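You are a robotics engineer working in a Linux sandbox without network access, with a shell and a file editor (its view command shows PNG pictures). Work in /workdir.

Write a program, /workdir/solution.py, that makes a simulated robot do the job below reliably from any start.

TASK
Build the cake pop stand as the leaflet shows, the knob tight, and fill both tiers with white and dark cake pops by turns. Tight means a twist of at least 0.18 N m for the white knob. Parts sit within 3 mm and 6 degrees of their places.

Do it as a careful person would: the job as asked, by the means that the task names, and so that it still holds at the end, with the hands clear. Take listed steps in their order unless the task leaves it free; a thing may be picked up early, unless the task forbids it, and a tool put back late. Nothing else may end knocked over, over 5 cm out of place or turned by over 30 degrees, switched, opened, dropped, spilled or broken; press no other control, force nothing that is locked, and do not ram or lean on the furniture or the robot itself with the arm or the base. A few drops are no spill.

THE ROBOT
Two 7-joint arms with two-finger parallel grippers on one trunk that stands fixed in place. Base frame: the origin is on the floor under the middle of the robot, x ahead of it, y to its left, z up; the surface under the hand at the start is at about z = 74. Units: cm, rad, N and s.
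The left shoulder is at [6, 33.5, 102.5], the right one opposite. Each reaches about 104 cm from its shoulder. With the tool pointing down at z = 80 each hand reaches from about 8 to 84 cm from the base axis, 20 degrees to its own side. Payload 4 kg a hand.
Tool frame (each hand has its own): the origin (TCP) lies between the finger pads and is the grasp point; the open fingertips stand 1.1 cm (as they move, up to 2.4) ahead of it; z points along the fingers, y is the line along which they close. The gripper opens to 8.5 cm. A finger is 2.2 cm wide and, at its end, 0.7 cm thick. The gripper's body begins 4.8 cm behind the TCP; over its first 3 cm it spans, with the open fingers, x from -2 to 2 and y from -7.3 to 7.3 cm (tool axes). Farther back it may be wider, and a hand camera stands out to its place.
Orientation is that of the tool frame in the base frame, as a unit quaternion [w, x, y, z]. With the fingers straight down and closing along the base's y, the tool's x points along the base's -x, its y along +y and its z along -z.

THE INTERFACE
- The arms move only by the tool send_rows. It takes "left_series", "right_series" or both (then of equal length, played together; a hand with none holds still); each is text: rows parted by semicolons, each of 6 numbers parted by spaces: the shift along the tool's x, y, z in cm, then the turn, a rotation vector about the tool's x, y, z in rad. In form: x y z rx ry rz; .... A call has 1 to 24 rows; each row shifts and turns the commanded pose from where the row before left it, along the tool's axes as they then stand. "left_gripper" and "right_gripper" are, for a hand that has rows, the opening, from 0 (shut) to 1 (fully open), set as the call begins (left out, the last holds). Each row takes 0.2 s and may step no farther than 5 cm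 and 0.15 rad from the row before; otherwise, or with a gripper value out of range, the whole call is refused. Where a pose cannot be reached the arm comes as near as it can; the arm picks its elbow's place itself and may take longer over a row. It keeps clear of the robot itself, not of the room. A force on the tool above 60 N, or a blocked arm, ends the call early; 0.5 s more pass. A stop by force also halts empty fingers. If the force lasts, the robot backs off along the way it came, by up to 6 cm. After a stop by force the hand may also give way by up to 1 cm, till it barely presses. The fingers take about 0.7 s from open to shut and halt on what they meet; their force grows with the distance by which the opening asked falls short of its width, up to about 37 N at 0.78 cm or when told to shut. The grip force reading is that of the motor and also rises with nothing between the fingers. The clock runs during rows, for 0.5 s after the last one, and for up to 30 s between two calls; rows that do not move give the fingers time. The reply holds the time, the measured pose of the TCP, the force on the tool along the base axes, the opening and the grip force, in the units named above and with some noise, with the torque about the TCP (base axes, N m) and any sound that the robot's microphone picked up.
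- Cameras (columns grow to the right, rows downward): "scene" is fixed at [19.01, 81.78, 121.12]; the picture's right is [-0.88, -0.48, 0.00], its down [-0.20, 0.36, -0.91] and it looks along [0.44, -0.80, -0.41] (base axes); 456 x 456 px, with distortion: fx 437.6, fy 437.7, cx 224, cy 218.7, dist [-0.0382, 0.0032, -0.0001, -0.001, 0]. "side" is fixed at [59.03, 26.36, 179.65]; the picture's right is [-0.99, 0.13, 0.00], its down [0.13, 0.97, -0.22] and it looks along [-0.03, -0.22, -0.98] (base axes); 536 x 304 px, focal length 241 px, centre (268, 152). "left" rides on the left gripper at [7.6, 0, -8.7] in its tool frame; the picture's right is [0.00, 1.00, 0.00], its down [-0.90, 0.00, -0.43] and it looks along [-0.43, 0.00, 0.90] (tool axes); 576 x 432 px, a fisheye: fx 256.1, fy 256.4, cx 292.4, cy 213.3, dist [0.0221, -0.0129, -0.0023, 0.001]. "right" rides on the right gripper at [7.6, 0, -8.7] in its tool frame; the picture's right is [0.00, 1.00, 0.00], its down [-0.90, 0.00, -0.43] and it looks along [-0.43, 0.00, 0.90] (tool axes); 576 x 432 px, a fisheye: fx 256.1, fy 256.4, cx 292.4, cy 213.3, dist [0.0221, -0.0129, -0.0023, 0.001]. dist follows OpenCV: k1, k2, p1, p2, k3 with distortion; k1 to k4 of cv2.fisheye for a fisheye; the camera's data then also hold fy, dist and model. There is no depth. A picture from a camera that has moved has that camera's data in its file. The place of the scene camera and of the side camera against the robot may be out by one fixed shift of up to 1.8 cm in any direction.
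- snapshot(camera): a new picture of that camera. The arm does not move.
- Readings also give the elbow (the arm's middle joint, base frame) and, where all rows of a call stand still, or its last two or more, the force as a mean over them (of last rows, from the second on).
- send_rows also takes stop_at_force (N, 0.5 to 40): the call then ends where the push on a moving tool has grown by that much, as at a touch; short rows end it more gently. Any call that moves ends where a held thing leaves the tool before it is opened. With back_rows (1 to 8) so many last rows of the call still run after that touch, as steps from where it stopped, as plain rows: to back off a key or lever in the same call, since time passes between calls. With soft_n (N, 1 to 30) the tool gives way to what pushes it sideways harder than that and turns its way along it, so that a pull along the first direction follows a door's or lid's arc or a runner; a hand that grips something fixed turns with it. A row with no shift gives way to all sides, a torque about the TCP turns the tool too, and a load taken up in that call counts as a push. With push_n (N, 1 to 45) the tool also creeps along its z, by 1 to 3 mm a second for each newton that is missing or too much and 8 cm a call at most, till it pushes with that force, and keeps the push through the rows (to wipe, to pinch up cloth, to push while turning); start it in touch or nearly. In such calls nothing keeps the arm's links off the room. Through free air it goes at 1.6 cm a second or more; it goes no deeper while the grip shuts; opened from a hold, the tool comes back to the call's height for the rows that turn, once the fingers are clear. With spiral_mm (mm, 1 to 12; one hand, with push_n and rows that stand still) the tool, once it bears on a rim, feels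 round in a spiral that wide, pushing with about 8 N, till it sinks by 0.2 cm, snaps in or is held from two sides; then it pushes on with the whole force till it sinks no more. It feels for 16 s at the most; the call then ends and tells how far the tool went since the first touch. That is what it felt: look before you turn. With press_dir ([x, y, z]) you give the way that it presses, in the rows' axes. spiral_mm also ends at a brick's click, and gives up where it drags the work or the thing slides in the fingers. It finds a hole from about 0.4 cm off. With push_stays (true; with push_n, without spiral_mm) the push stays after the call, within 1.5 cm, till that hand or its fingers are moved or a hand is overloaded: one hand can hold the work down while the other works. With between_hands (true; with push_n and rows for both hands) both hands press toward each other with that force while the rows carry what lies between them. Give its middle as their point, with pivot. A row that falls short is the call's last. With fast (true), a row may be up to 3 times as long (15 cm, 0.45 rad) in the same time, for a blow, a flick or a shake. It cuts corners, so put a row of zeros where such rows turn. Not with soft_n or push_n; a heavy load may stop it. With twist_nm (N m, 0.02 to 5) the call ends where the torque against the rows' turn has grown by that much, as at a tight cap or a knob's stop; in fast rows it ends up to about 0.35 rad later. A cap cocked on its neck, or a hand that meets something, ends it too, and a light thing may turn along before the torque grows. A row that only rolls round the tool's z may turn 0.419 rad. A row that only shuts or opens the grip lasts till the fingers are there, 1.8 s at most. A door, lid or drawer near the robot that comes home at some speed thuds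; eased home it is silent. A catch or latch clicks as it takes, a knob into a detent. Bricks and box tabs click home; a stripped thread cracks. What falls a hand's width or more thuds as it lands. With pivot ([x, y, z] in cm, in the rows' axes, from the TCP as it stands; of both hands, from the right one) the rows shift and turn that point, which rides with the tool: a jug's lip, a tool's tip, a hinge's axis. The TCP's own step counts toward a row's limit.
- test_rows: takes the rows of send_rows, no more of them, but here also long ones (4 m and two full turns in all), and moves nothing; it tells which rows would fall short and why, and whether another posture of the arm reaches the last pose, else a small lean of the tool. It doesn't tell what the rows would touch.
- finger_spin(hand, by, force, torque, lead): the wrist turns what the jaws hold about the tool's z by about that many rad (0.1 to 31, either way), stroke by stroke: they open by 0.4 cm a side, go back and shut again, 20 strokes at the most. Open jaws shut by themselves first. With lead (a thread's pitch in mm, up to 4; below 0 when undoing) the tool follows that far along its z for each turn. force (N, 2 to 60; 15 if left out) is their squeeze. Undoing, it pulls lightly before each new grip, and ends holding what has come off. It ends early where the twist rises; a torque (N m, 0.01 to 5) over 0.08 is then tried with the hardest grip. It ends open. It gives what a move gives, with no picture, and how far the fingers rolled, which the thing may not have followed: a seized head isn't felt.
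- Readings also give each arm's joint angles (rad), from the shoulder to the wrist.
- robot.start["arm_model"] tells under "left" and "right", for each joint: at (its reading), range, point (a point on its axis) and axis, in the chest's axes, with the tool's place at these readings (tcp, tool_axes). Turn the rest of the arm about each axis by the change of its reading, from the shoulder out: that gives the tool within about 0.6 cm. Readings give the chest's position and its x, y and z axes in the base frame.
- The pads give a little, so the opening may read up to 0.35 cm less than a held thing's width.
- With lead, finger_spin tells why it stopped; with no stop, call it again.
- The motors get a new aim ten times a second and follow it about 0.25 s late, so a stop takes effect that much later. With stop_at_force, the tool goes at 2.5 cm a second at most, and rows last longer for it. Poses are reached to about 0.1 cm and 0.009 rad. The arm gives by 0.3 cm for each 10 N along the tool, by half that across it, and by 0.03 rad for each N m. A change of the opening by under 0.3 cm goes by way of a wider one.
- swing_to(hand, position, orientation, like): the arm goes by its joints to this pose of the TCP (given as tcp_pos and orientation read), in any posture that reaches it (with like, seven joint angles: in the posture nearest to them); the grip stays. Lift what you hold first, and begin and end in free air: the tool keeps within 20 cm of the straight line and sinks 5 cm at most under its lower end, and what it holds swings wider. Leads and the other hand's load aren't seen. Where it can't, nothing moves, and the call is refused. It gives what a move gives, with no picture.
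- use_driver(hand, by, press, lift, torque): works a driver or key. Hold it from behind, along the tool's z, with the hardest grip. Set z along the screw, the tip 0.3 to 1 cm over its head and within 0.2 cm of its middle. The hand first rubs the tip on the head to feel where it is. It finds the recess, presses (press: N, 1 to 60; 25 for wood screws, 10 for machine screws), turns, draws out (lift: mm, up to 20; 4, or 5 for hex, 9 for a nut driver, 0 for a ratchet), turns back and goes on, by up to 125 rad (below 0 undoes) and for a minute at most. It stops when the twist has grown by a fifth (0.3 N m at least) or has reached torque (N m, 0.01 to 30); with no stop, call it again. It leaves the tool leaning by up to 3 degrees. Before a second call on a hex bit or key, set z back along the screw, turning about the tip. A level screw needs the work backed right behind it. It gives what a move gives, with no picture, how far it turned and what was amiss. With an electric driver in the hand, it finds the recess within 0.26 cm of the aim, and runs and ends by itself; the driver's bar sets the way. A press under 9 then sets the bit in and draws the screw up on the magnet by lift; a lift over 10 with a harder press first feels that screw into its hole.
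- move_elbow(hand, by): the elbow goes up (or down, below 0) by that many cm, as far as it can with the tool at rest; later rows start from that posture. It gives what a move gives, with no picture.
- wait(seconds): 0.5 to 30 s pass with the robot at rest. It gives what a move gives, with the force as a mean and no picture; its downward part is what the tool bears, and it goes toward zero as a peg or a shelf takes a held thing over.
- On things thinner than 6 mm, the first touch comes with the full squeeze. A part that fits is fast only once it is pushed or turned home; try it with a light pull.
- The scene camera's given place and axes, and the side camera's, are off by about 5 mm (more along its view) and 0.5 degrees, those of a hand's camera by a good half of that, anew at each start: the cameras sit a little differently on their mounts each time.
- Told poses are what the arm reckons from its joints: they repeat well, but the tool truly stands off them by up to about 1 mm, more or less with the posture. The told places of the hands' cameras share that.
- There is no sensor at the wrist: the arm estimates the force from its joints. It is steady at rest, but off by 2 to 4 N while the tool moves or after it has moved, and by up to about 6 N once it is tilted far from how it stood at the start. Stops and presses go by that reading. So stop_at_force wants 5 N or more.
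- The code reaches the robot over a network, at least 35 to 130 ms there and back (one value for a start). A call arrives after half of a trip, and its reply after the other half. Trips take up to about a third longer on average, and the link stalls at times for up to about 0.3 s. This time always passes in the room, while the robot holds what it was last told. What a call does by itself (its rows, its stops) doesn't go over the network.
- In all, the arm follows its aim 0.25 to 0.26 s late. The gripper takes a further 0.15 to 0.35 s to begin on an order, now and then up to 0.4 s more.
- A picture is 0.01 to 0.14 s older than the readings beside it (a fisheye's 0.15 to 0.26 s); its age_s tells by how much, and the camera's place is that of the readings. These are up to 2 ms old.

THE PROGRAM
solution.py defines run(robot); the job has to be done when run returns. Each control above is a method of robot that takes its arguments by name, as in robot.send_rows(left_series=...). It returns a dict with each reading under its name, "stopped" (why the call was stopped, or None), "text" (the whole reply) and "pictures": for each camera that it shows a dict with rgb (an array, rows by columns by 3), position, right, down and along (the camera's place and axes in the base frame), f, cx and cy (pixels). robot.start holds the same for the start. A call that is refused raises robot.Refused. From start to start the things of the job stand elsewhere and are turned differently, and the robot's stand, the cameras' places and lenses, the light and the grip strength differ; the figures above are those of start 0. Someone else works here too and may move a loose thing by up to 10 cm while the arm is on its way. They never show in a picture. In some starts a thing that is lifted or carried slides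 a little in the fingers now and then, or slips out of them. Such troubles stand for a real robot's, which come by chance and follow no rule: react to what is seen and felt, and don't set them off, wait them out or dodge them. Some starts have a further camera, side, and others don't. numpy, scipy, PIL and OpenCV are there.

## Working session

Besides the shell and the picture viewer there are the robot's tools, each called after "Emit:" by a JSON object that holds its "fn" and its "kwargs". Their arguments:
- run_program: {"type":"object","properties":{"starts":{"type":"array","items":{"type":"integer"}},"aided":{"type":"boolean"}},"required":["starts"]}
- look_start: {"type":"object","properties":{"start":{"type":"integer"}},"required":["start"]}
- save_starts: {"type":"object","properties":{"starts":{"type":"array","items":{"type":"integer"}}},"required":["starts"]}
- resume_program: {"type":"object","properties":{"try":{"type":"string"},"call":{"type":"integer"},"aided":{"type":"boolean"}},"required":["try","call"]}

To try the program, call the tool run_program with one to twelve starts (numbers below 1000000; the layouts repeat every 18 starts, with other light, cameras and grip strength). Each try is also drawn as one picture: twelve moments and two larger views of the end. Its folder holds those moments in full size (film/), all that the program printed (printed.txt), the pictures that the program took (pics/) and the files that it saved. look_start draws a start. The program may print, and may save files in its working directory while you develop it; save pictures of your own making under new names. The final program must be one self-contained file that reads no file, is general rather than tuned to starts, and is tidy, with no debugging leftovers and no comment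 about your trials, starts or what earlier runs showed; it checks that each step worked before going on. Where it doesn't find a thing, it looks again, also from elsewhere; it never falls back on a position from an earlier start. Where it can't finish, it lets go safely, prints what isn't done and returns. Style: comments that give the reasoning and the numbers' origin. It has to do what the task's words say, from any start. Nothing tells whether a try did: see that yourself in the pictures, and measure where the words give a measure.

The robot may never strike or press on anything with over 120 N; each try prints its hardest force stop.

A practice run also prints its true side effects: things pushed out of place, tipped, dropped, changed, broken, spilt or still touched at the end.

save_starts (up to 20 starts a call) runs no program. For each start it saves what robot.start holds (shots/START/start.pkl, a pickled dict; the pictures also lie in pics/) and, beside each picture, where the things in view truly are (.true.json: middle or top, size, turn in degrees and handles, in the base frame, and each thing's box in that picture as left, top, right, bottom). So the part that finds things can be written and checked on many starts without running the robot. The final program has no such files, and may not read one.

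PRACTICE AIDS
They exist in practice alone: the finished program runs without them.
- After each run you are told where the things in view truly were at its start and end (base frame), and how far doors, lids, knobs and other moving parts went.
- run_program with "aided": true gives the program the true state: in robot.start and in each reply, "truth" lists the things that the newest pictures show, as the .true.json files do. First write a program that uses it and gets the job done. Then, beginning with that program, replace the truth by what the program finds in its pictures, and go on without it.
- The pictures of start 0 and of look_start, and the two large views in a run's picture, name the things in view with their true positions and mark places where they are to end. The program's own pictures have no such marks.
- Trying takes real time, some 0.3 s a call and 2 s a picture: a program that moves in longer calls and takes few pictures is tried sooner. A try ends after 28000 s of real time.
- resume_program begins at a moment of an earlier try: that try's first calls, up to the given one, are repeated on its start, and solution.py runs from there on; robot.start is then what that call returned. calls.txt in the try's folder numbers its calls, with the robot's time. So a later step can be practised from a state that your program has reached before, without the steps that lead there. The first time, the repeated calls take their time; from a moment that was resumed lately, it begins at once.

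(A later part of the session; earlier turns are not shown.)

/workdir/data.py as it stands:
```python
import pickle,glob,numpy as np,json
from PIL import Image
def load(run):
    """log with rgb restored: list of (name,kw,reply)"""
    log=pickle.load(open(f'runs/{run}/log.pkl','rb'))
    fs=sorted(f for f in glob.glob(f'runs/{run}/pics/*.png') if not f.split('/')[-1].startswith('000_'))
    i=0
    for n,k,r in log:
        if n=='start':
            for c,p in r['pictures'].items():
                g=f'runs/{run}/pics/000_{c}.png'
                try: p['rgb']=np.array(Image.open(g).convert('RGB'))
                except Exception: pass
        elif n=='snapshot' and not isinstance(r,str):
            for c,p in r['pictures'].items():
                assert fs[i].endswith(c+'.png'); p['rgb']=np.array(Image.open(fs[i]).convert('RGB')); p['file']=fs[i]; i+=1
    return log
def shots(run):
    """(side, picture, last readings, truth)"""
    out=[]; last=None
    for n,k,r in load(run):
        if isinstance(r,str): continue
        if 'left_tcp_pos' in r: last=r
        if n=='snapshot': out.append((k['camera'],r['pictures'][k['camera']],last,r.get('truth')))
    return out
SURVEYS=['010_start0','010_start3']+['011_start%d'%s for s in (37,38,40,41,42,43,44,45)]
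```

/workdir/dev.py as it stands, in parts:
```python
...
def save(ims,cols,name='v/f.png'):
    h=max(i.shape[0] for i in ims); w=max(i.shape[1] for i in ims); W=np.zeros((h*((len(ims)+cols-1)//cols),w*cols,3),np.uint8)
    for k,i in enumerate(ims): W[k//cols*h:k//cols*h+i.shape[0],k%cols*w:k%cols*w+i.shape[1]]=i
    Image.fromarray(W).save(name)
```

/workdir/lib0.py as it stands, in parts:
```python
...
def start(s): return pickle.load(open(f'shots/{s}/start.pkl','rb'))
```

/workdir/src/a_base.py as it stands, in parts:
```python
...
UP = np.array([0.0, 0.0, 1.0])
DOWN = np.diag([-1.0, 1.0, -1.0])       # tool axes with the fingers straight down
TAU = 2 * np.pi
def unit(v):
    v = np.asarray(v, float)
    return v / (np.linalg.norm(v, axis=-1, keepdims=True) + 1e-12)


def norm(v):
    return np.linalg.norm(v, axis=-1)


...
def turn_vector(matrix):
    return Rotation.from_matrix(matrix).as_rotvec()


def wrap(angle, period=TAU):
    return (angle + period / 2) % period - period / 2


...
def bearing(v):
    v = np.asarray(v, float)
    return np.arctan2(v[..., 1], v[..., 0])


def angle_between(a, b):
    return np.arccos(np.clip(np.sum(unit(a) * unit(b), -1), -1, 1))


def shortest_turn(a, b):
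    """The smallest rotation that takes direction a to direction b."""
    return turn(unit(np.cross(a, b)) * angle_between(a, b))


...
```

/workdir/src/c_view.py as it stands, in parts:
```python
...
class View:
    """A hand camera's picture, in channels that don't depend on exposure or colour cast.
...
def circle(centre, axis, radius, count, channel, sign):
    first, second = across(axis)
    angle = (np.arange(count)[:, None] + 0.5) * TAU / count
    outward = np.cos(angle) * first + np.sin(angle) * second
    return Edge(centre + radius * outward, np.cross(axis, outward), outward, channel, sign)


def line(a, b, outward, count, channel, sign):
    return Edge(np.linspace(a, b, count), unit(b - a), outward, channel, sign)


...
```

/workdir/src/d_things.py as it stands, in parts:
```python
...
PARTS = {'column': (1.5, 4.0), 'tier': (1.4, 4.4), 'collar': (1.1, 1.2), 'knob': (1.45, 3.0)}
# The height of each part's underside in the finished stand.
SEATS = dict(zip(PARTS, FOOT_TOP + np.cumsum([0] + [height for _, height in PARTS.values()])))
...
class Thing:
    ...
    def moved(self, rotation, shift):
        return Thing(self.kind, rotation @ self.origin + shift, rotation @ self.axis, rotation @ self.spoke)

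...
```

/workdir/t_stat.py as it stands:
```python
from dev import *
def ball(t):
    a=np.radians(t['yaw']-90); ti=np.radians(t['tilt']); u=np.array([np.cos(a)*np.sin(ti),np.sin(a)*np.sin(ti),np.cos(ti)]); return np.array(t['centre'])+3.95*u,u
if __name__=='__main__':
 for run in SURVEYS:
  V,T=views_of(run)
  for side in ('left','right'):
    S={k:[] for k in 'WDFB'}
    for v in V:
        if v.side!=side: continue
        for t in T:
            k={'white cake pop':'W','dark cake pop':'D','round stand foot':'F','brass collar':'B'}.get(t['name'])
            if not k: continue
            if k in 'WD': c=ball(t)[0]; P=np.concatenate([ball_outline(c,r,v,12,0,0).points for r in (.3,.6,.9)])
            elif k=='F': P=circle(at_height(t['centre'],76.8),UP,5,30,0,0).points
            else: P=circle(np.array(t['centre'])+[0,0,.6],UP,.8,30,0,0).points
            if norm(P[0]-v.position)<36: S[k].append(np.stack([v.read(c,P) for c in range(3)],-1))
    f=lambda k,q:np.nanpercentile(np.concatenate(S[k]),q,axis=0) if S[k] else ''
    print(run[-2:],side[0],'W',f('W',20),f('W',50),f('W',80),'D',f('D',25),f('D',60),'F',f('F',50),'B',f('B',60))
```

```bash
cd /workdir; cat survey_script.py; cat mot0.py; cat kin0.py; cat t_find.py t_pops.py
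```

```text
import itertools

import cv2
import numpy as np
from scipy import ndimage
from scipy.optimize import least_squares
from scipy.spatial.transform import Rotation

UP = np.array([0.0, 0.0, 1.0])
DOWN = np.diag([-1.0, 1.0, -1.0])       # tool axes with the fingers straight down
TAU = 2 * np.pi


def unit(v):
    v = np.asarray(v, float)
    return v / (np.linalg.norm(v, axis=-1, keepdims=True) + 1e-12)


def norm(v):
    return np.linalg.norm(v, axis=-1)


def turn(vector):
    return Rotation.from_rotvec(vector).as_matrix()


def turn_vector(matrix):
    return Rotation.from_matrix(matrix).as_rotvec()


def wrap(angle, period=TAU):
    return (angle + period / 2) % period - period / 2


def heading(angle):
    angle = np.asarray(angle, float)
    return np.stack([np.cos(angle), np.sin(angle), np.zeros_like(angle)], -1)


def bearing(v):
    v = np.asarray(v, float)
    return np.arctan2(v[..., 1], v[..., 0])


def angle_between(a, b):
    return np.arccos(np.clip(np.sum(unit(a) * unit(b), -1), -1, 1))


def shortest_turn(a, b):
    """The smallest rotation that takes direction a to direction b."""
    return turn(unit(np.cross(a, b)) * angle_between(a, b))


def across(axis):
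    """Two unit vectors square to the axis and to each other."""
    first = unit(np.cross(axis, [0.0, 1.0, 0.0] if abs(axis[1]) < 0.9 else [1.0, 0.0, 0.0]))
    return first, np.cross(axis, first)


def at_height(p, z):
    return np.array([p[0], p[1], z], float)
def axes(pose):
    return turn([pose[4], -pose[3], 0]) @ turn([0, 0, pose[5]]) @ DOWN
class Arm:
    def __init__(s,robot,side):
        s.robot=robot; s.side=side; s.pose=np.zeros(6); s.take(robot.start)
    def take(s,r):
        w,x,y,z=r[s.side+'_orientation']; R=Rotation.from_quat([x,y,z,w]).as_matrix(); s.R=R
        sw=shortest_turn(-UP,R[:,2]); v=turn_vector(sw); tw=bearing(-(sw.T@R)[:,0])
        s.pose=np.r_[r[s.side+'_tcp_pos'],-v[1],v[0],s.pose[5]+wrap(tw-s.pose[5])]; s.q=r[s.side+'_joint angles']; s.r=r
    def rows(s,a,b):
        n=int(max(norm(b[:3]-a[:3])/4.5,(norm(b[3:5]-a[3:5])+abs(b[5]-a[5]))/0.14))+1
        P=[a+(b-a)*i/n for i in range(n+1)]; R=[axes(p) for p in P]
        return [np.r_[R[i].T@(P[i+1][:3]-P[i][:3]),turn_vector(R[i].T@R[i+1])] for i in range(n)],P[1:]
    def go(s,goal,grip=None):
        goal=np.array(goal,float); rows,P=s.rows(s.pose,goal); rows.append(np.zeros(6)); P.append(goal)
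        for i in range(0,len(rows),24):
            a={s.side+'_series':';'.join(' '.join('%.5f'%v for v in r) for r in rows[i:i+24])}
            if grip is not None: a[s.side+'_gripper']=grip/8.5
            r=s.robot.send_rows(**a); s.pose=P[min(i+23,len(P)-1)].copy(); s.take(r)
        e=s.pose-goal
        if abs(e[:3]).max()>0.3 or abs(e[3:]).max()>0.03: print(s.side,goal.round(2),'err',e.round(2),s.q,r['text'][-200:])
    def look(s): s.robot.snapshot(camera=s.side)
def run(robot):
    L,R=Arm(robot,'left'),Arm(robot,'right')
    foot=[t for t in robot.start['truth'] if 'foot' in t['name']][0]['centre']
    R.go([42,-40,102,0,0,0])
    for A,sg in ((L,1),(R,-1)):
        for y in (38,12): A.go([50,sg*y,100,0,0,0]); A.look()
        if sg==1:
            x,y=foot[:2]
            for tw in (0,np.pi/2,np.pi): A.go([x-3,y+2,95,0,0,tw]); A.look()
        for x,y in ((71,12),(71,38),(47,38),(47,12)): A.go([x,sg*y,97,0.445,0,sg*np.pi]); A.look()
        A.go([47,sg*25,97,0.445,0,sg*np.pi],grip=3.0); A.look()
        A.go([38,sg*42,102,0,0,sg*np.pi],grip=8.5)


class Recorder:
    """Development only: logs every call and reply (without the pixels)."""
    def __init__(self, robot):
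        self._robot = robot
        self.start = robot.start
        self.Refused = robot.Refused
        self.log = [('start', {}, self._slim(robot.start))]

    @staticmethod
    def _slim(r):
        out = dict(r)
        out['pictures'] = {c: {k: v for k, v in p.items() if k != 'rgb'} for c, p in r['pictures'].items()}
        return out

    def __getattr__(self, name):
        def call(**kw):
            try:
                r = getattr(self._robot, name)(**kw)
            except self.Refused as e:
                self.log.append((name, kw, str(e)))
                raise
            self.log.append((name, kw, self._slim(r)))
            return r
        return call


_run = run


def run(robot):
    import pickle
    rec = Recorder(robot)
    try:
        _run(rec)
    finally:
        pickle.dump(rec.log, open('log.pkl', 'wb'))
DOWN=np.array([[-1,0,0],[0,1,0],[0,0,-1.]])
CAMP=np.array([7.6,0,-8.7])
def rz(a): return Rot.from_rotvec([0,0,a]).as_matrix()
def ry(a): return Rot.from_rotvec([0,a,0]).as_matrix()
def rx(a): return Rot.from_rotvec([a,0,0]).as_matrix()
rad=np.radians
class Hand:
    def __init__(s,robot,side,st):
        s.robot=robot; s.side=side; s.take(st); s.sync(); s.shots=[]
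    def sync(s): s.cp,s.cR=s.p.copy(),s.R.copy()
    def take(s,r):
        s.r=r; s.p=np.array(r[s.side+'_tcp_pos'],float); q=r[s.side+'_orientation']
        s.R=Rot.from_quat([q[1],q[2],q[3],q[0]]).as_matrix()
        s.F=np.array(r[s.side+'_wrist_force']); s.w=r[s.side+'_grip_width']; s.q=r[s.side+'_joint angles']; return r
    def rows(s,way,step=4.0,turn=0.13):
        p,R=s.cp,s.cR; out=[]
        for P,Q in way:
            P=np.asarray(P,float); Q=R if Q is None else Q
            rv=Rot.from_matrix(R.T@Q).as_rotvec()
            n=max(1,int(np.ceil(max(np.linalg.norm(P-p)/step,np.linalg.norm(rv)/turn))))
            d=(P-p)/n; dR=Rot.from_rotvec(rv/n).as_matrix()
            for i in range(n):
                out.append(np.r_[R.T@d,rv/n]); R=R@dR
            p=P
        s.cp,s.cR=p,R
        return out
    def send(s,rows,grip=None,**k):
        for i in range(0,len(rows),24):
            a={s.side+'_series':';'.join(' '.join('%.5f'%v for v in r) for r in rows[i:i+24])}
            if grip is not None: a[s.side+'_gripper']=grip
            r=s.take(s.robot.send_rows(**a,**k))
            extra=[l for l in r['text'].split('\n') if not l.startswith(('left_','right_','chest','t:')) and 'joints allow' not in l and not l.startswith('stopped')]
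            if extra: print('   TEXT',extra)
            if r['stopped']: print('STOPPED',r['stopped'][:90]); s.sync(); break
        return r
    def go(s,p,R=None,grip=None,step=4.0,still=0,**k):
        R=s.cR if R is None else R
        r=s.send(s.rows([(p,R)],step)+[np.zeros(6)]*still,grip,**k)
        e=s.p-np.asarray(p); ea=Rot.from_matrix(s.R@R.T).as_rotvec()
        print('go',s.side[0],np.round(p,2),'err',e.round(2),ea.round(3),'F',s.F,'w',s.w,r[s.side+'_grasp_force'],'t',r['t'])
        return r
    def grip(s,w): return s.go(s.cp,grip=w/8.5)
    def look(s,cam=None):
        r=s.robot.snapshot(camera=cam or s.side); s.shots.append({k:v for k,v in r.items()}); return r
def truth(r,name): return [t for t in r['truth'] if t['name']==name]
import pickle,sys
exec(open('src/a_base.py').read())
np.set_printoptions(precision=2,suppress=True,linewidth=200)
def posture(side,p,R,sw):
    sg=1 if side=='left' else -1
    S=np.array([6,33.5*sg,102.5]); W=p-31*R[:,2]; d=norm(W-S); e=(W-S)/d
    a=(42.07**2-31.44**2+d*d)/(2*d); h=np.sqrt(max(42.07**2-a*a,0))
    up=unit(UP-e*e[2]); out=sg*np.cross(up,e)
    return S,W,e,up,out,a,h
for run in ('010_start0','010_start3','011_start38'):
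  log=pickle.load(open(f'runs/{run}/log.pkl','rb'))
  for n,k,r in log:
    for side in ('left','right'):
      if (n=='start' or side+'_series' in k) and side+'_elbow' in r:
        w,x,y,z=r[side+'_orientation']; R=Rotation.from_quat([x,y,z,w]).as_matrix(); p=np.array(r[side+'_tcp_pos'])
        S,W,e,up,out,a,h=posture(side,p,R,0); E=np.array(r[side+'_elbow'])
        sw=np.arctan2((E-S)@out,(E-S)@up)
        f=unit(W-E); u=unit(E-S); a4=unit(np.cross(u,f)); a6=unit(np.cross(f,R[:,2])); sg=1 if side=='left' else -1
        q5=np.arctan2(np.cross(a4,a6)@f,a4@a6); q7=np.arctan2(np.cross(a6,-R[:,1])@R[:,2],a6@-R[:,1])
        if run!='011_start38': print(run[-2:],side[0],p.round(0),'sw %.2f'%sw,np.array(r[side+'_joint angles']),'%.2f %.2f %.2f %.2f'%(angle_between(u,f),sg*q5,angle_between(f,R[:,2]),sg*q7))
from dev import *
import os
def cal_views(run):
    V,T=views_of(run); f=f'v/mount_{run}.pkl'
    if os.path.exists(f): M=pickle.load(open(f,'rb'))
    else:
        M={}
        for s in ('left','right'):
            L=[v for v in V if v.side==s]; g=fit_mount([L[0],L[-2],L[-1]]); M[s]=g.values; print(run,s,g.values[:3],np.degrees(g.values[3:]),'%.2f'%g.support)
        pickle.dump(M,open(f,'wb'))
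    for v in V: v.set_mount(M[v.side])
    return V,T
def survey_views(run):
    V,T=cal_views(run); return V[:2]+V[5:],T
if __name__=='__main__':
  ims=[]
  for run in SURVEYS:
    V,T=survey_views(run); t0=time.time()
    foot,block,tier=find_wood(V); tray=find_tray(V); o=run[-2:]
    def err(n,p,yaw,per):
        t=named(T,n)[0]; return ' | %s %s %.1f'%(n,p[:2]-t['centre'][:2],np.degrees(wrap(yaw-np.radians(t['yaw']+90),per)))
    o+=err('foot',foot.middle,foot.yaw,TAU/6)+err('block',block.middle,block.yaw,np.pi)+err('tier',tier.origin,bearing(tier.spoke)-np.pi/4,TAU/4)+' %.2f'%(tier.origin[2]-named(T,'tier')[0]['foot_top_z'][1])+(err('tray',tray.middle,tray.yaw,np.pi) if tray else 'NO TRAY')
    print(o,'%.1fs'%(time.time()-t0))
    if run[-2:] in('37',): ims+=[draw(V[4],[e.points[e.shown] for e in tray.outline(V[4])+tier.outline(V[4])],3,(200,0,520,240)),draw(V[-2],[e.points[e.shown] for e in block.outline(V[-2])],3,(160,0,480,240))]
  save(ims,2); print(named(T,'tray'),named(T,'block'))
from t_find import *
from t_stat import ball
def mkroom(foot,block,leaf):
    def room(P):
        d=P[...,2]-TABLE
        d=np.minimum(d,np.maximum(norm((P-foot.middle)[...,:2])-FOOT_RADIUS,P[...,2]-FOOT_TOP))
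        d=np.minimum(d,np.maximum((abs(block.local(P))-BLOCK_HALF).max(-1),P[...,2]-BLOCK_TOP))
        q=(P-leaf.printed(0,0))@leaf.card
        return np.minimum(d,np.maximum(-q[...,0],abs(q[...,1])-21))
    return room
def report(run,P,T):
    TP=[t for t in T if t['name'] in ('white cake pop','dark cake pop')]; used=set(); st=[]
    for p in P:
        k=min(range(len(TP)),key=lambda k:norm(TP[k]['centre']-p.at(3.95))); t=TP[k]; e=p.at(3.95)-t['centre']; a=np.degrees(angle_between(UP,-p.axis))-t['tilt']
        if norm(e)<2.5: used.add(k)
        if norm(e)<.4 and abs(a)<4 and t['name'][:4]==p.kind[:4]: st.append([*e,a,*getattr(p,'dbg',())])
        else: print('   ',p.kind,p.origin,p.axis,'err',e,'%.0f'%a,np.array(getattr(p,'dbg',())))
    st=np.array(st); print(run,'ok',len(st),'mean',st.mean(0)[:4],'min',st.min(0)[4:],'missed',[TP[k]['centre'] for k in range(len(TP)) if k not in used])
if __name__=='__main__':
  for run in sys.argv[1:] or [r for r in SURVEYS if r[-2:] not in ('t3','40','42')]:
    V,T=survey_views(run); foot,block,tier,leaf=find_wood(V)
    report(run,find_pops(V,mkroom(foot,block,leaf),[(h,BLOCK_HOLE_DEPTH) for h in block.holes()]),T)
  print([t for t in T if 'pop' not in t['name'][-3:] and t['name'].split()[-1] not in ('foot','column','tier','collar','knob','tray','block')])
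```

View /workdir/start0/pics/000_scene.png

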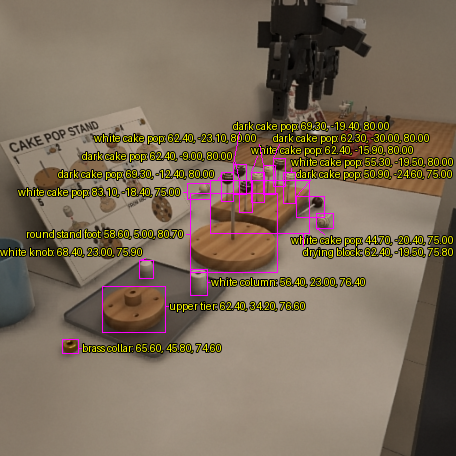

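```bash
cd /workdir; cat summ.py t_stat.py t_plan.py | head -80; python3 - <<'E'
import json,glob
t=json.load(open(glob.glob('shots/2/pics/*scene.true.json')[0]))
print(type(t)); 
x=t if isinstance(t,list) else t.get('things',t)
for a in x[:20]: print(a)
E
```

```text
import json,pickle,sys,glob
for s in range(18):
    d=pickle.load(open(f'shots/{s}/start.pkl','rb'))
    print('=== start',s, list(d['pictures']), d['left_tcp_pos'], d['right_tcp_pos'], d['chest position'], d['pictures']['scene']['position'], d['pictures']['left']['rgb'].shape, d['pictures']['left']['f'], d['pictures']['scene']['rgb'].shape)
    seen={}
    for f in glob.glob(f'shots/{s}/pics/*.true.json'):
        for t in json.load(open(f))['things']:
            seen[(t['name'],tuple(t['centre']))]=t
    for k in sorted(seen):
        t=seen[k]
        print('   ',t['name'],t['centre'],t['size'],t['yaw'],t['tilt'],t['foot_top_z'], {k:v for k,v in t.items() if k not in ('name','centre','size','yaw','tilt','foot_top_z','box')} or '')
from dev import *
def ball(t):
    a=np.radians(t['yaw']-90); ti=np.radians(t['tilt']); u=np.array([np.cos(a)*np.sin(ti),np.sin(a)*np.sin(ti),np.cos(ti)]); return np.array(t['centre'])+3.95*u,u
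if __name__=='__main__':
 for run in SURVEYS:
  V,T=views_of(run)
  for side in ('left','right'):
    S={k:[] for k in 'WDFB'}
    for v in V:
        if v.side!=side: continue
        for t in T:
            k={'white cake pop':'W','dark cake pop':'D','round stand foot':'F','brass collar':'B'}.get(t['name'])
            if not k: continue
            if k in 'WD': c=ball(t)[0]; P=np.concatenate([ball_outline(c,r,v,12,0,0).points for r in (.3,.6,.9)])
            elif k=='F': P=circle(at_height(t['centre'],76.8),UP,5,30,0,0).points
            else: P=circle(np.array(t['centre'])+[0,0,.6],UP,.8,30,0,0).points
            if norm(P[0]-v.position)<36: S[k].append(np.stack([v.read(c,P) for c in range(3)],-1))
    f=lambda k,q:np.nanpercentile(np.concatenate(S[k]),q,axis=0) if S[k] else ''
    print(run[-2:],side[0],'W',f('W',20),f('W',50),f('W',80),'D',f('D',25),f('D',60),'F',f('F',50),'B',f('B',60))
from t_find import *
ims=[]
g=lambda x,a,b:np.repeat((ramp(x,a,b)*255).astype(np.uint8)[::-1,::-1,None],3,2)
for run in ('011_start37','011_start42','011_start44','010_start3'):
    V,T=survey_views(run)
    ims.append(g(fuse(V,GRID+74.7*UP,lambda v,p:v.read(LIGHT,p)-1)+1,0.3,1.2))
for run in ('011_start37','011_start42','011_start44','010_start3'):
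    V,T=survey_views(run)
    ims.append(g(fuse(V,GRID+74.7*UP,lambda v,p:v.read(WARM,p)),-0.2,0.2))
save(ims,4)
<class 'dict'>
{'name': 'round stand foot', 'centre': [64.1, 10.4, 80.7], 'size': [19.0, 18.7, 13.5], 'yaw': -81.0, 'tilt': 0, 'foot_top_z': [74.0, 87.5], 'box': [158, 218, 262, 312]}
{'name': 'white column', 'centre': [69.2, 28.5, 76.4], 'size': [3.0, 2.9, 4.0], 'yaw': -108.0, 'tilt': 0, 'foot_top_z': [74.4, 78.4], 'box': [106, 289, 126, 319]}
{'name': 'upper tier', 'centre': [66.3, 40.9, 76.6], 'size': [10.4, 10.4, 4.4], 'yaw': -2.0, 'tilt': 0, 'foot_top_z': [74.4, 78.8], 'box': [21, 321, 100, 375]}
{'name': 'brass collar', 'centre': [54.7, 27.6, 74.6], 'size': [2.2, 2.1, 1.2], 'yaw': 8.0, 'tilt': 0, 'foot_top_z': [74.0, 75.2], 'box': [178, 333, 193, 347]}
{'name': 'white cake pop', 'centre': [61.5, 2.2, 77.6], 'size': [3.2, 3.2, 11.0], 'yaw': 155.0, 'tilt': 122, 'foot_top_z': [73.0, 82.2], 'box': [224, 248, 272, 276]}
{'name': 'dark cake pop', 'centre': [53.1, -31.3, 75.0], 'size': [3.2, 3.2, 11.0], 'yaw': -157.0, 'tilt': 82, 'foot_top_z': [72.4, 77.6], 'box': [351, 231, 366, 246]}
{'name': 'white cake pop', 'centre': [58.4, -17.1, 77.9], 'size': [3.2, 3.2, 11.0], 'yaw': 8.0, 'tilt': 72, 'foot_top_z': [74.4, 81.3], 'box': [285, 223, 334, 244]}
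{'name': 'dark cake pop', 'centre': [67.4, -4.0, 80.0], 'size': [3.2, 3.2, 11.0], 'yaw': -90.0, 'tilt': 0, 'foot_top_z': [74.5, 85.5], 'box': [233, 208, 250, 245]}
{'name': 'white cake pop', 'centre': [67.4, -10.9, 80.0], 'size': [3.2, 3.2, 11.0], 'yaw': -90.0, 'tilt': 1, 'foot_top_z': [74.5, 85.5], 'box': [252, 201, 268, 237]}
{'name': 'dark cake pop', 'centre': [67.3, -25.0, 80.0], 'size': [3.2, 3.2, 11.0], 'yaw': -90.0, 'tilt': 1, 'foot_top_z': [74.5, 85.5], 'box': [287, 189, 301, 221]}
{'name': 'white cake pop', 'centre': [67.4, -18.1, 80.0], 'size': [3.2, 3.2, 11.0], 'yaw': -90.0, 'tilt': 1, 'foot_top_z': [74.5, 85.5], 'box': [271, 194, 285, 228]}
{'name': 'dark cake pop', 'centre': [81.4, -13.8, 75.0], 'size': [3.2, 3.2, 11.0], 'yaw': 45.0, 'tilt': 82, 'foot_top_z': [72.6, 77.4], 'box': [212, 217, 223, 232]}
{'name': 'white cake pop', 'centre': [74.4, -21.5, 80.0], 'size': [3.2, 3.2, 11.0], 'yaw': -90.0, 'tilt': 0, 'foot_top_z': [74.5, 85.5], 'box': [254, 187, 268, 201]}
{'name': 'dark cake pop', 'centre': [74.3, -7.4, 80.0], 'size': [3.2, 3.2, 11.0], 'yaw': -90.0, 'tilt': 1, 'foot_top_z': [74.5, 85.5], 'box': [218, 199, 233, 234]}
{'name': 'white knob', 'centre': [74.5, 28.0, 75.9], 'size': [2.9, 2.9, 3.0], 'yaw': -90.0, 'tilt': 0, 'foot_top_z': [74.4, 77.4], 'box': [89, 288, 107, 308]}
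{'name': 'drying block', 'centre': [67.4, -14.5, 75.8], 'size': [24.4, 18.0, 3.6], 'yaw': -90.0, 'tilt': 0, 'foot_top_z': [74.0, 77.6], 'box': [204, 213, 329, 273]}
```

```bash
cd /workdir; cat > layouts.py <<'E'
from dev import *
import json
def truth_of(s):
    seen={}
    for k in (s,s+18):
        for f in glob.glob(f'shots/{k}/pics/*.true.json'):
            for t in json.load(open(f))['things']:
                key=(t['name'],tuple(np.round(np.array(t['centre'])/1.5)))
                if not any(n==t['name'] and norm(np.array(o['centre'])-t['centre'])<1.2 for (n,_),o in seen.items()): seen[key]=t
    return list(seen.values())
def pop_of(t):
    a=np.radians(t['yaw']-90); ti=np.radians(t['tilt']); u=np.array([np.cos(a)*np.sin(ti),np.sin(a)*np.sin(ti),np.cos(ti)]); return np.array(t['centre'])+3.95*u,-u
if __name__=='__main__':
  ims=[]; S=3.0
  for s in range(18):
    T=truth_of(s); im=np.full((int(70*S),int(112*S),3),235,np.uint8)
    P=lambda p:(int((64-p[1])*S),int((100-p[0])*S))
    for t in T:
        n=t['name']; c=np.array(t['centre'])
        if n in('drying block',) or 'tray' in n or 'leaflet' in n:
            a=np.radians(t['yaw']); h=np.array(t['size'][:2])/2
            pts=[c[:2]+np.array([[np.cos(a),-np.sin(a)],[np.sin(a),np.cos(a)]])@(h*k) for k in ((1,1),(1,-1),(-1,-1),(-1,1))]
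            cv2.polylines(im,[np.array([P(p) for p in pts])],True,(150,90,30) if 'block' in n else (90,90,90),1)
        elif n.endswith('cake pop'):
            b,u=pop_of(t); col=(230,160,0) if n[0]=='w' else (60,20,10)
            cv2.circle(im,P(b),int(1.55*S),col,-1 if t['tilt']>10 else 1); cv2.line(im,P(b),P(b+9.45*u),(255,0,0),1)
        else:
            cv2.circle(im,P(c),int(t['size'][0]/2*S),(0,0,200) if 'cup' in n or 'mug' in n else (150,90,30) if 'foot' in n or 'tier' in n else (0,130,0),1)
            if n.split()[-1] in('column','collar','knob'): cv2.putText(im,n.split()[-1][:4],P(c+[2,0,0]),0,0.3,(0,0,0))
    cv2.putText(im,str(s),(3,im.shape[0]-6),0,0.6,(0,0,0)); im[0]=im[:,0]=0; ims.append(im)
  save(ims,4)
  print({t['name'] for s in range(18) for t in truth_of(s)})
E
python3 layouts.py
```

```text
{'white cake pop', 'stand parts tray', 'brass collar', 'round stand foot', 'dark cake pop', 'white knob', 'upper tier', 'drying block', 'white column'}
```

View /workdir/v/f.png

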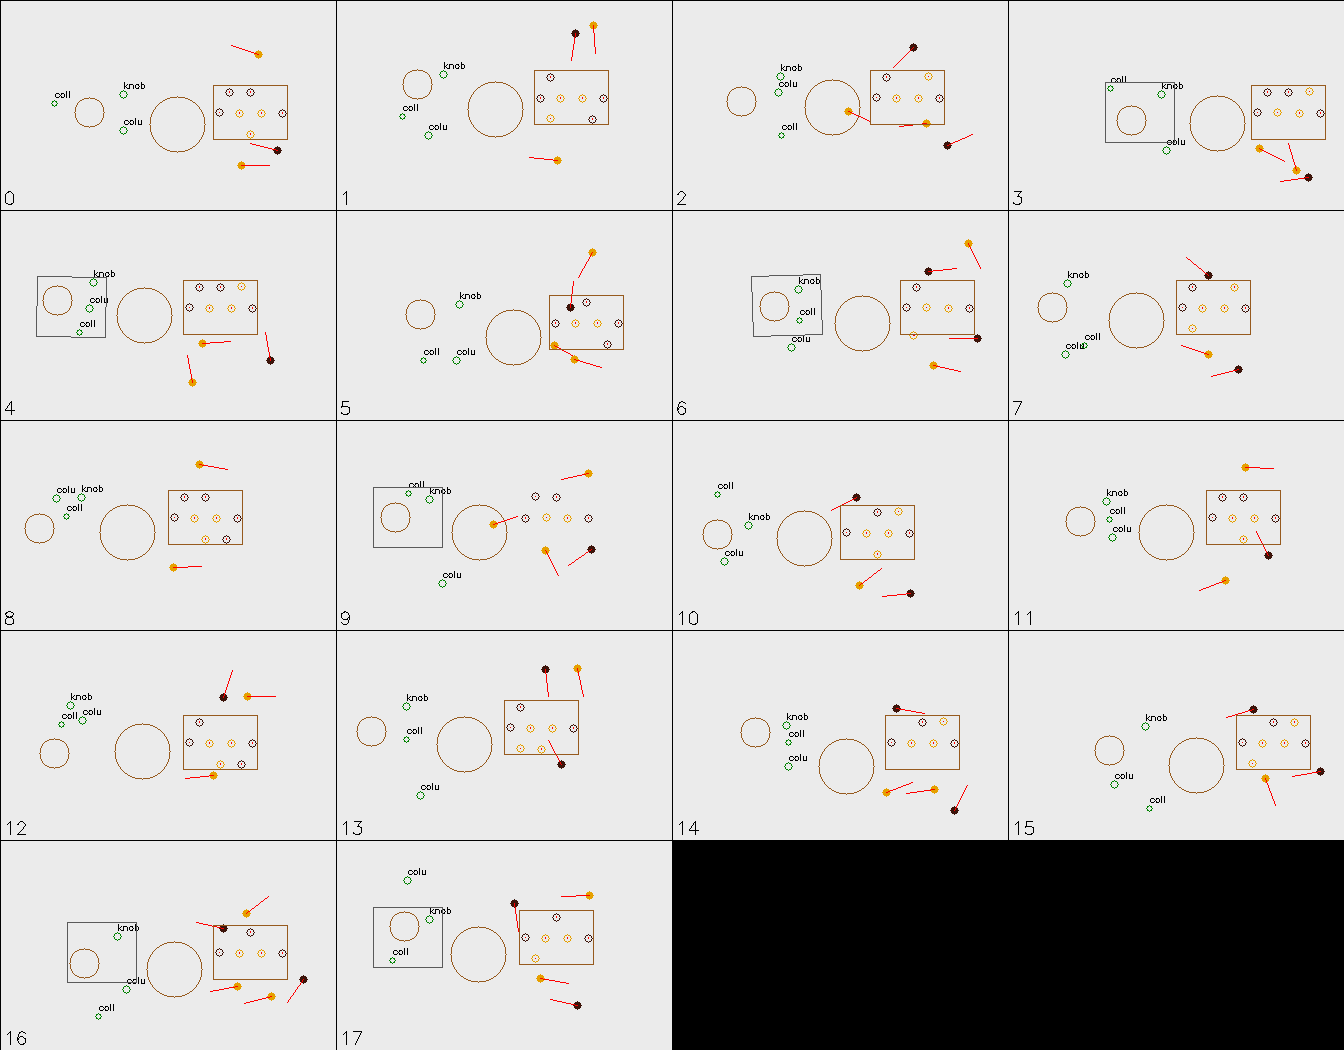

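```bash
cd /workdir; python3 -c "import scipy,numpy,sys,cv2;print(scipy.__version__,numpy.__version__,sys.version,cv2.__version__)"
python3 - <<'E'
import re
s=open('src/a_base.py').read()
s=s.replace('''def turn(vector):
    return Rotation.from_rotvec(vector).as_matrix()
''','''def dot(a, b):
    return np.sum(a * b, -1)


def turn(vector):
    shape = np.shape(vector)
    return Rotation.from_rotvec(np.array(vector, float).reshape(-1, 3)).as_matrix().reshape(shape + (3,))
''')
s=s.replace('''    return turn(unit(np.cross(a, b)) * angle_between(a, b))''','''    return turn(unit(np.cross(a, b)) * angle_between(a, b)[..., None])''')
s=s.replace("np.arccos(np.clip(np.sum(unit(a) * unit(b), -1), -1, 1))","np.arccos(np.clip(dot(unit(a), unit(b)), -1, 1))")
s=s.replace("from scipy.optimize import least_squares\n","")
s=s.replace('''TAU = 2 * np.pi
''','''TAU = 2 * np.pi


class Trouble(Exception):
    """A step didn't go as planned; the text tells what was seen or felt."""
''')
open('src/a_base.py','w').write(s)
E
cat > src/f_arm.py <<'E'


# ------------------------------------------------------------------ the arms

# From robot.start['arm_model']: three joints meet in the shoulder and three in the wrist.
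SHOULDER = np.array([6.0, 33.5, 102.5])
UPPER_ARM, FOREARM, HAND = 42.07, 31.44, 31.0
STRETCH = 71.3          # shoulder to wrist; the elbow is then still bent by half a radian


class Pose:
    """One or many poses of a tool: the TCP, and the tool's axes as columns."""

    def __init__(self, tcp, axes):
        self.axes = np.asarray(axes, float)
        self.tcp = np.broadcast_to(tcp, self.axes.shape[:-1]).astype(float)
        self.ahead = self.axes[..., 2]

    def __getitem__(self, index):
        return Pose(self.tcp[index], self.axes[index])

    def __len__(self):
        return len(self.tcp)

    def shifted(self, shift):
        return Pose(self.tcp + shift, self.axes)

    def backed(self, distance):
        return self.shifted(-distance * self.ahead)

    def to_room(self, points):
        return self.tcp[..., None, :] + points @ np.swapaxes(self.axes, -1, -2)

    def to_tool(self, points):
        return (points - self.tcp[..., None, :]) @ self.axes

    def misses(self, other, distance, angle):
        return norm(self.tcp - other.tcp) > distance or norm(turn_vector(self.axes.T @ other.axes)) > angle


def leaning(lean, spin):
    """Tool axes: fingers down and spun about the vertical, then tipped by the rotation vector lean."""
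    return turn(lean) @ turn(np.multiply.outer(spin, UP)) @ DOWN


def glide(a, b, extra_turns=0):
    """Poses from a to b, 1.2 cm or 0.045 rad apart: close enough not to skip over a stick."""
    leans = [shortest_turn(-UP, pose.ahead) for pose in (a, b)]
    spin, end_spin = (bearing(-lean.T @ pose.axes[:, 0]) for lean, pose in zip(leans, (a, b)))
    lean, end_lean = turn_vector(leans)
    whirl = wrap(end_spin - spin) + extra_turns * TAU
    count = int(max(norm(b.tcp - a.tcp) / 1.2, (norm(end_lean - lean) + abs(whirl)) / 0.045)) + 2
    return Pose(np.linspace(a.tcp, b.tcp, count),
                leaning(np.linspace(lean, end_lean, count), np.linspace(spin, spin + whirl, count)))


class Arm:
    def __init__(self, robot, side):
        self.robot, self.side = robot, side
        self.sign = 1 if side == 'left' else -1
        self.shoulder = SHOULDER * [1, self.sign, 1]
        # At home the hand is beside the work and its camera on the far side, which puts
        # the last joint in the middle of its range.
        self.home = Pose([42.0, 38.0 * self.sign, 104.0], leaning(np.zeros(3), np.pi))
        self.mount = np.zeros(6)
        self.held = None        # the thing in the fingers, in the tool's axes
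        self.take(robot.start)

    def take(self, reply):
        def read(name):
            return reply[f'{self.side}_{name}']

        self.pose = Pose(read('tcp_pos'), Rotation.from_quat(np.roll(read('orientation'), -1)).as_matrix())
        self.opening, self.joints = read('grip_width'), np.array(read('joint angles'))
        self.force, self.moment = np.array(read('wrist_force')), np.array(read('moment'))
        stopped = reply.get('stopped')
        if self.held and (self.opening < 2 * self.held.radius - 0.8 or 'left the tool' in (stopped or '')):
            kind, self.held = self.held.kind, None
            raise Trouble(f'the {NAMES[kind]} has left the {self.side} hand')
        return stopped

    @property
    def load(self):
        """The held thing, in the room's axes."""
        return self.held.moved(self.pose.axes, self.pose.tcp)

    @load.setter
    def load(self, thing):
        self.held = thing.moved(self.pose.axes.T, -self.pose.tcp @ self.pose.axes)

    def posture(self, poses):
        """The wrist's place and its three joint angles, with the elbow up as the arm likes it."""
        wrist = poses.tcp - HAND * poses.ahead
        way, stretch = unit(wrist - self.shoulder), norm(wrist - self.shoulder)[..., None]
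        along = (UPPER_ARM ** 2 - FOREARM ** 2 + stretch ** 2) / (2 * stretch)
        rise = np.sqrt(np.maximum(UPPER_ARM ** 2 - along ** 2, 1))
        fore = unit((stretch - along) * way - rise * unit(UP - way * way[..., 2:]))
        elbow_axis, bend_axis = unit(np.cross(UP, way)), unit(np.cross(fore, poses.ahead))

        def angle(a, b, about):
            return self.sign * np.arctan2(dot(np.cross(a, b), about), dot(a, b))

        return (wrist, angle(elbow_axis, bend_axis, fore), angle_between(fore, poses.ahead),
                angle(bend_axis, -poses.axes[..., 1], poses.ahead))

    def strain(self, poses):
        """0 where the arm is at ease, about 1 near a limit, and infinite beyond."""
        wrist, roll, bend, twist = self.posture(poses)
        stretch = norm(wrist - self.shoulder)
        # Each with the value up to which it is easy, and its limit.  The limits stay 0.15
        # to 0.3 rad inside the joints' ranges, away from the straight wrist, where the arm
        # loses a freedom, and from the trunk.
        limits = [(stretch, 66, STRETCH), (stretch, 42, 34), (wrist[..., 0], 32, 24), (abs(roll), 1.0, 1.8),
                  (bend, 0.7, 0.35), (bend, 1.6, 1.9), (abs(twist), 1.8, 2.8)]
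        shares = np.array([np.maximum((value - easy) / (limit - easy), 0) for value, easy, limit in limits])
        return np.where(shares > 1, np.inf, shares ** 2).sum(0)

    def within_reach(self, poses):
        """The poses, drawn level toward the shoulder where they are too far from it."""
        way = poses.tcp - HAND * poses.ahead - self.shoulder
        level = way * [1, 1, 0]
        excess = norm(level) - np.sqrt((STRETCH + 0.3) ** 2 - way[..., 2] ** 2)
        return poses.shifted(-unit(level) * np.maximum(excess, 0)[..., None])

    def rows(self, poses, pace):
        """Rows through these poses, of at most `pace` cm and 0.14 rad."""
        rows, last = [], self.pose
        for pose in poses:
            spin = turn_vector(last.axes.T @ pose.axes)
            count = int(max(norm(pose.tcp - last.tcp) / pace, norm(spin) / 0.14)) + 1
            for i in range(count):
                axes = last.axes @ turn(spin * i / count)
                rows.append([*(pose.tcp - last.tcp) @ axes / count, *spin / count])
            last = pose
        return rows

    def series(self, rows):
        return {f'{self.side}_series': ';'.join(' '.join(f'{value:.5f}' for value in row) for row in rows)}

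    def send(self, rows, **options):
        """Returns why the arm stopped early, or None."""
        for first in range(0, len(rows), 24):
            stopped = self.take(self.robot.send_rows(**self.series(rows[first:first + 24]), **options))
            if stopped:
                return stopped

    def follow(self, poses, pace=4.0):
        """Through free air.  Two still rows let the arm settle before a picture."""
        stopped = self.send(self.rows(poses, pace) + still(2))
        if stopped:
            raise Trouble(f'the {self.side} arm was stopped: {stopped}')

    def feel(self, pose, force, pace=0.4):
        """Slowly to a pose; tells whether a touch stopped it."""
        return bool(self.send(self.rows([pose], pace), stop_at_force=force))

    def reaches(self, poses):
        return 'fall short' not in self.robot.test_rows(**self.series(self.rows(poses, 400)[:24]))['text']

    def grip(self, opening):
        self.send(still(2), **{f'{self.side}_gripper': opening / OPEN})

    def swing_home(self):
        """By the joints, which also undoes a wound-up wrist or a flipped shoulder."""
        orientation = np.roll(Rotation.from_matrix(self.home.axes).as_quat(), 1)
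        self.take(self.robot.swing_to(hand=self.side, position=self.home.tcp.tolist(), orientation=orientation.tolist(),
                                      like=[0.0, 0.2, 0.0, 1.7, 0.0, 1.25, 0.0]))

    def look(self):
        picture = self.robot.snapshot(camera=self.side)['pictures'][self.side]
        return View(picture, self.side, self.pose.tcp, self.opening, self.mount)


def still(count):
    return [[0.0] * 6] * count
E
cat > build.sh <<'E'
#!/bin/bash
# usage: build.sh [extra files]  -> solution.py
cat src/[a-y]_*.py "$@" > solution.py; python3 -m py_compile solution.py
E
chmod +x build.sh
sed -i "s/^# The height of each part's underside in the finished stand./NAMES = {'white': 'white cake pop', 'dark': 'dark cake pop', 'column': 'white column', 'tier': 'upper tier',\n         'collar': 'brass collar', 'knob': 'white knob'}\n&/" src/d_things.py
cat > x_survey.py <<'E'

def run(robot):
    arms=[Arm(robot,s) for s in ('left','right')]
    for A in arms:
        q=A.joints
        try: A.swing_home()
        except robot.Refused as e: print('REF',e)
        print(A.side[0],q,A.joints)
    for A in arms:
        sg=A.sign
        def go(x,y,z,lean):
            P=A.within_reach(Pose([x,sg*y,z],leaning([0,-lean,0],np.pi)))
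            A.follow(glide(A.pose,P)[::-3][::-1])
            if A.pose.misses(P,0.3,0.03): print('miss',A.side,P.tcp,A.pose.tcp,A.joints)
        for x,y,z,lean in ((42,38,100,0),(42,12,100,0),(71,12,97,.445),(71,38,97,.445),(49,38,97,.445),(49,12,97,.445)): go(x,y,z,lean); A.look()
        go(49,25,97,.445); A.grip(3.0); A.look(); A.grip(8.5)
        A.follow(glide(A.pose,A.home)[::-3][::-1])
E
./build.sh x_survey.py src/dev_rec.py; python3 - <<'E'
from dev import *
class Rb: start=pickle.load(open('shots/0/start.pkl','rb'))
for s in('left','right'):
    A=Arm(Rb,s); print(A.joints,A.posture(A.pose)); print(A.posture(A.home),A.strain(A.home))
    for x,y,z,lean in ((42,38,100,0),(42,12,100,0),(71,12,97,.445),(71,38,97,.445),(49,38,97,.445),(49,12,97,.445)):
        P=Pose([x,A.sign*y,z],leaning([0,-lean,0],np.pi)); print(P.ahead,np.array(A.posture(P)[1:]),A.strain(P))
E
```

```text
1.16.1 2.3.5 3.13.15 (main, Aug  5 2026, 12:25:43) [GCC 15.3.0] 4.12.0
[-0.08  0.27 -0.64  1.48  0.16  1.45  2.58] (array([ 42.65,  17.3 , 139.49]), np.float64(-0.000813550353091287), np.float64(1.440984385837208), np.float64(2.727520244879926))
(array([ 42.,  38., 135.]), np.float64(0.0), np.float64(1.2767495313484392), np.float64(0.12435499454676156)) 0.0
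[ 0.  0. -1.] [0.   1.15 0.12] 0.0
[ 0.  0. -1.] [ 0.    1.19 -0.54] 0.0
[ 0.43  0.   -0.9 ] [ 0.23  0.83 -0.51] 0.0
[ 0.43  0.   -0.9 ] [-0.06  0.71  0.12] 0.0
[ 0.43  0.   -0.9 ] [-0.14  0.47  0.26] 0.7337826397316298
[ 0.43  0.   -0.9 ] [ 0.44  0.63 -0.94] 0.03509684131310748
[-0.42  0.55 -1.11  1.4   0.49  1.49  2.47] (array([ 49.37, -22.65, 136.42]), np.float64(0.0004941245899365351), np.float64(1.3826828650482308), np.float64(2.896348448211891))
(array([ 42., -38., 135.]), np.float64(-0.0), np.float64(1.2767495313484392), np.float64(0.12435499454676131)) 0.0
[ 0.  0. -1.] [-0.    1.15  0.12] 0.0
[ 0.  0. -1.] [ 0.    1.19 -0.54] 0.0
[ 0.43  0.   -0.9 ] [ 0.23  0.83 -0.51] 0.0
[ 0.43  0.   -0.9 ] [-0.06  0.71  0.12] 0.0
[ 0.43  0.   -0.9 ] [-0.14  0.47  0.26] 0.7337826397316298
[ 0.43  0.   -0.9 ] [ 0.44  0.63 -0.94] 0.03509684131310748
```

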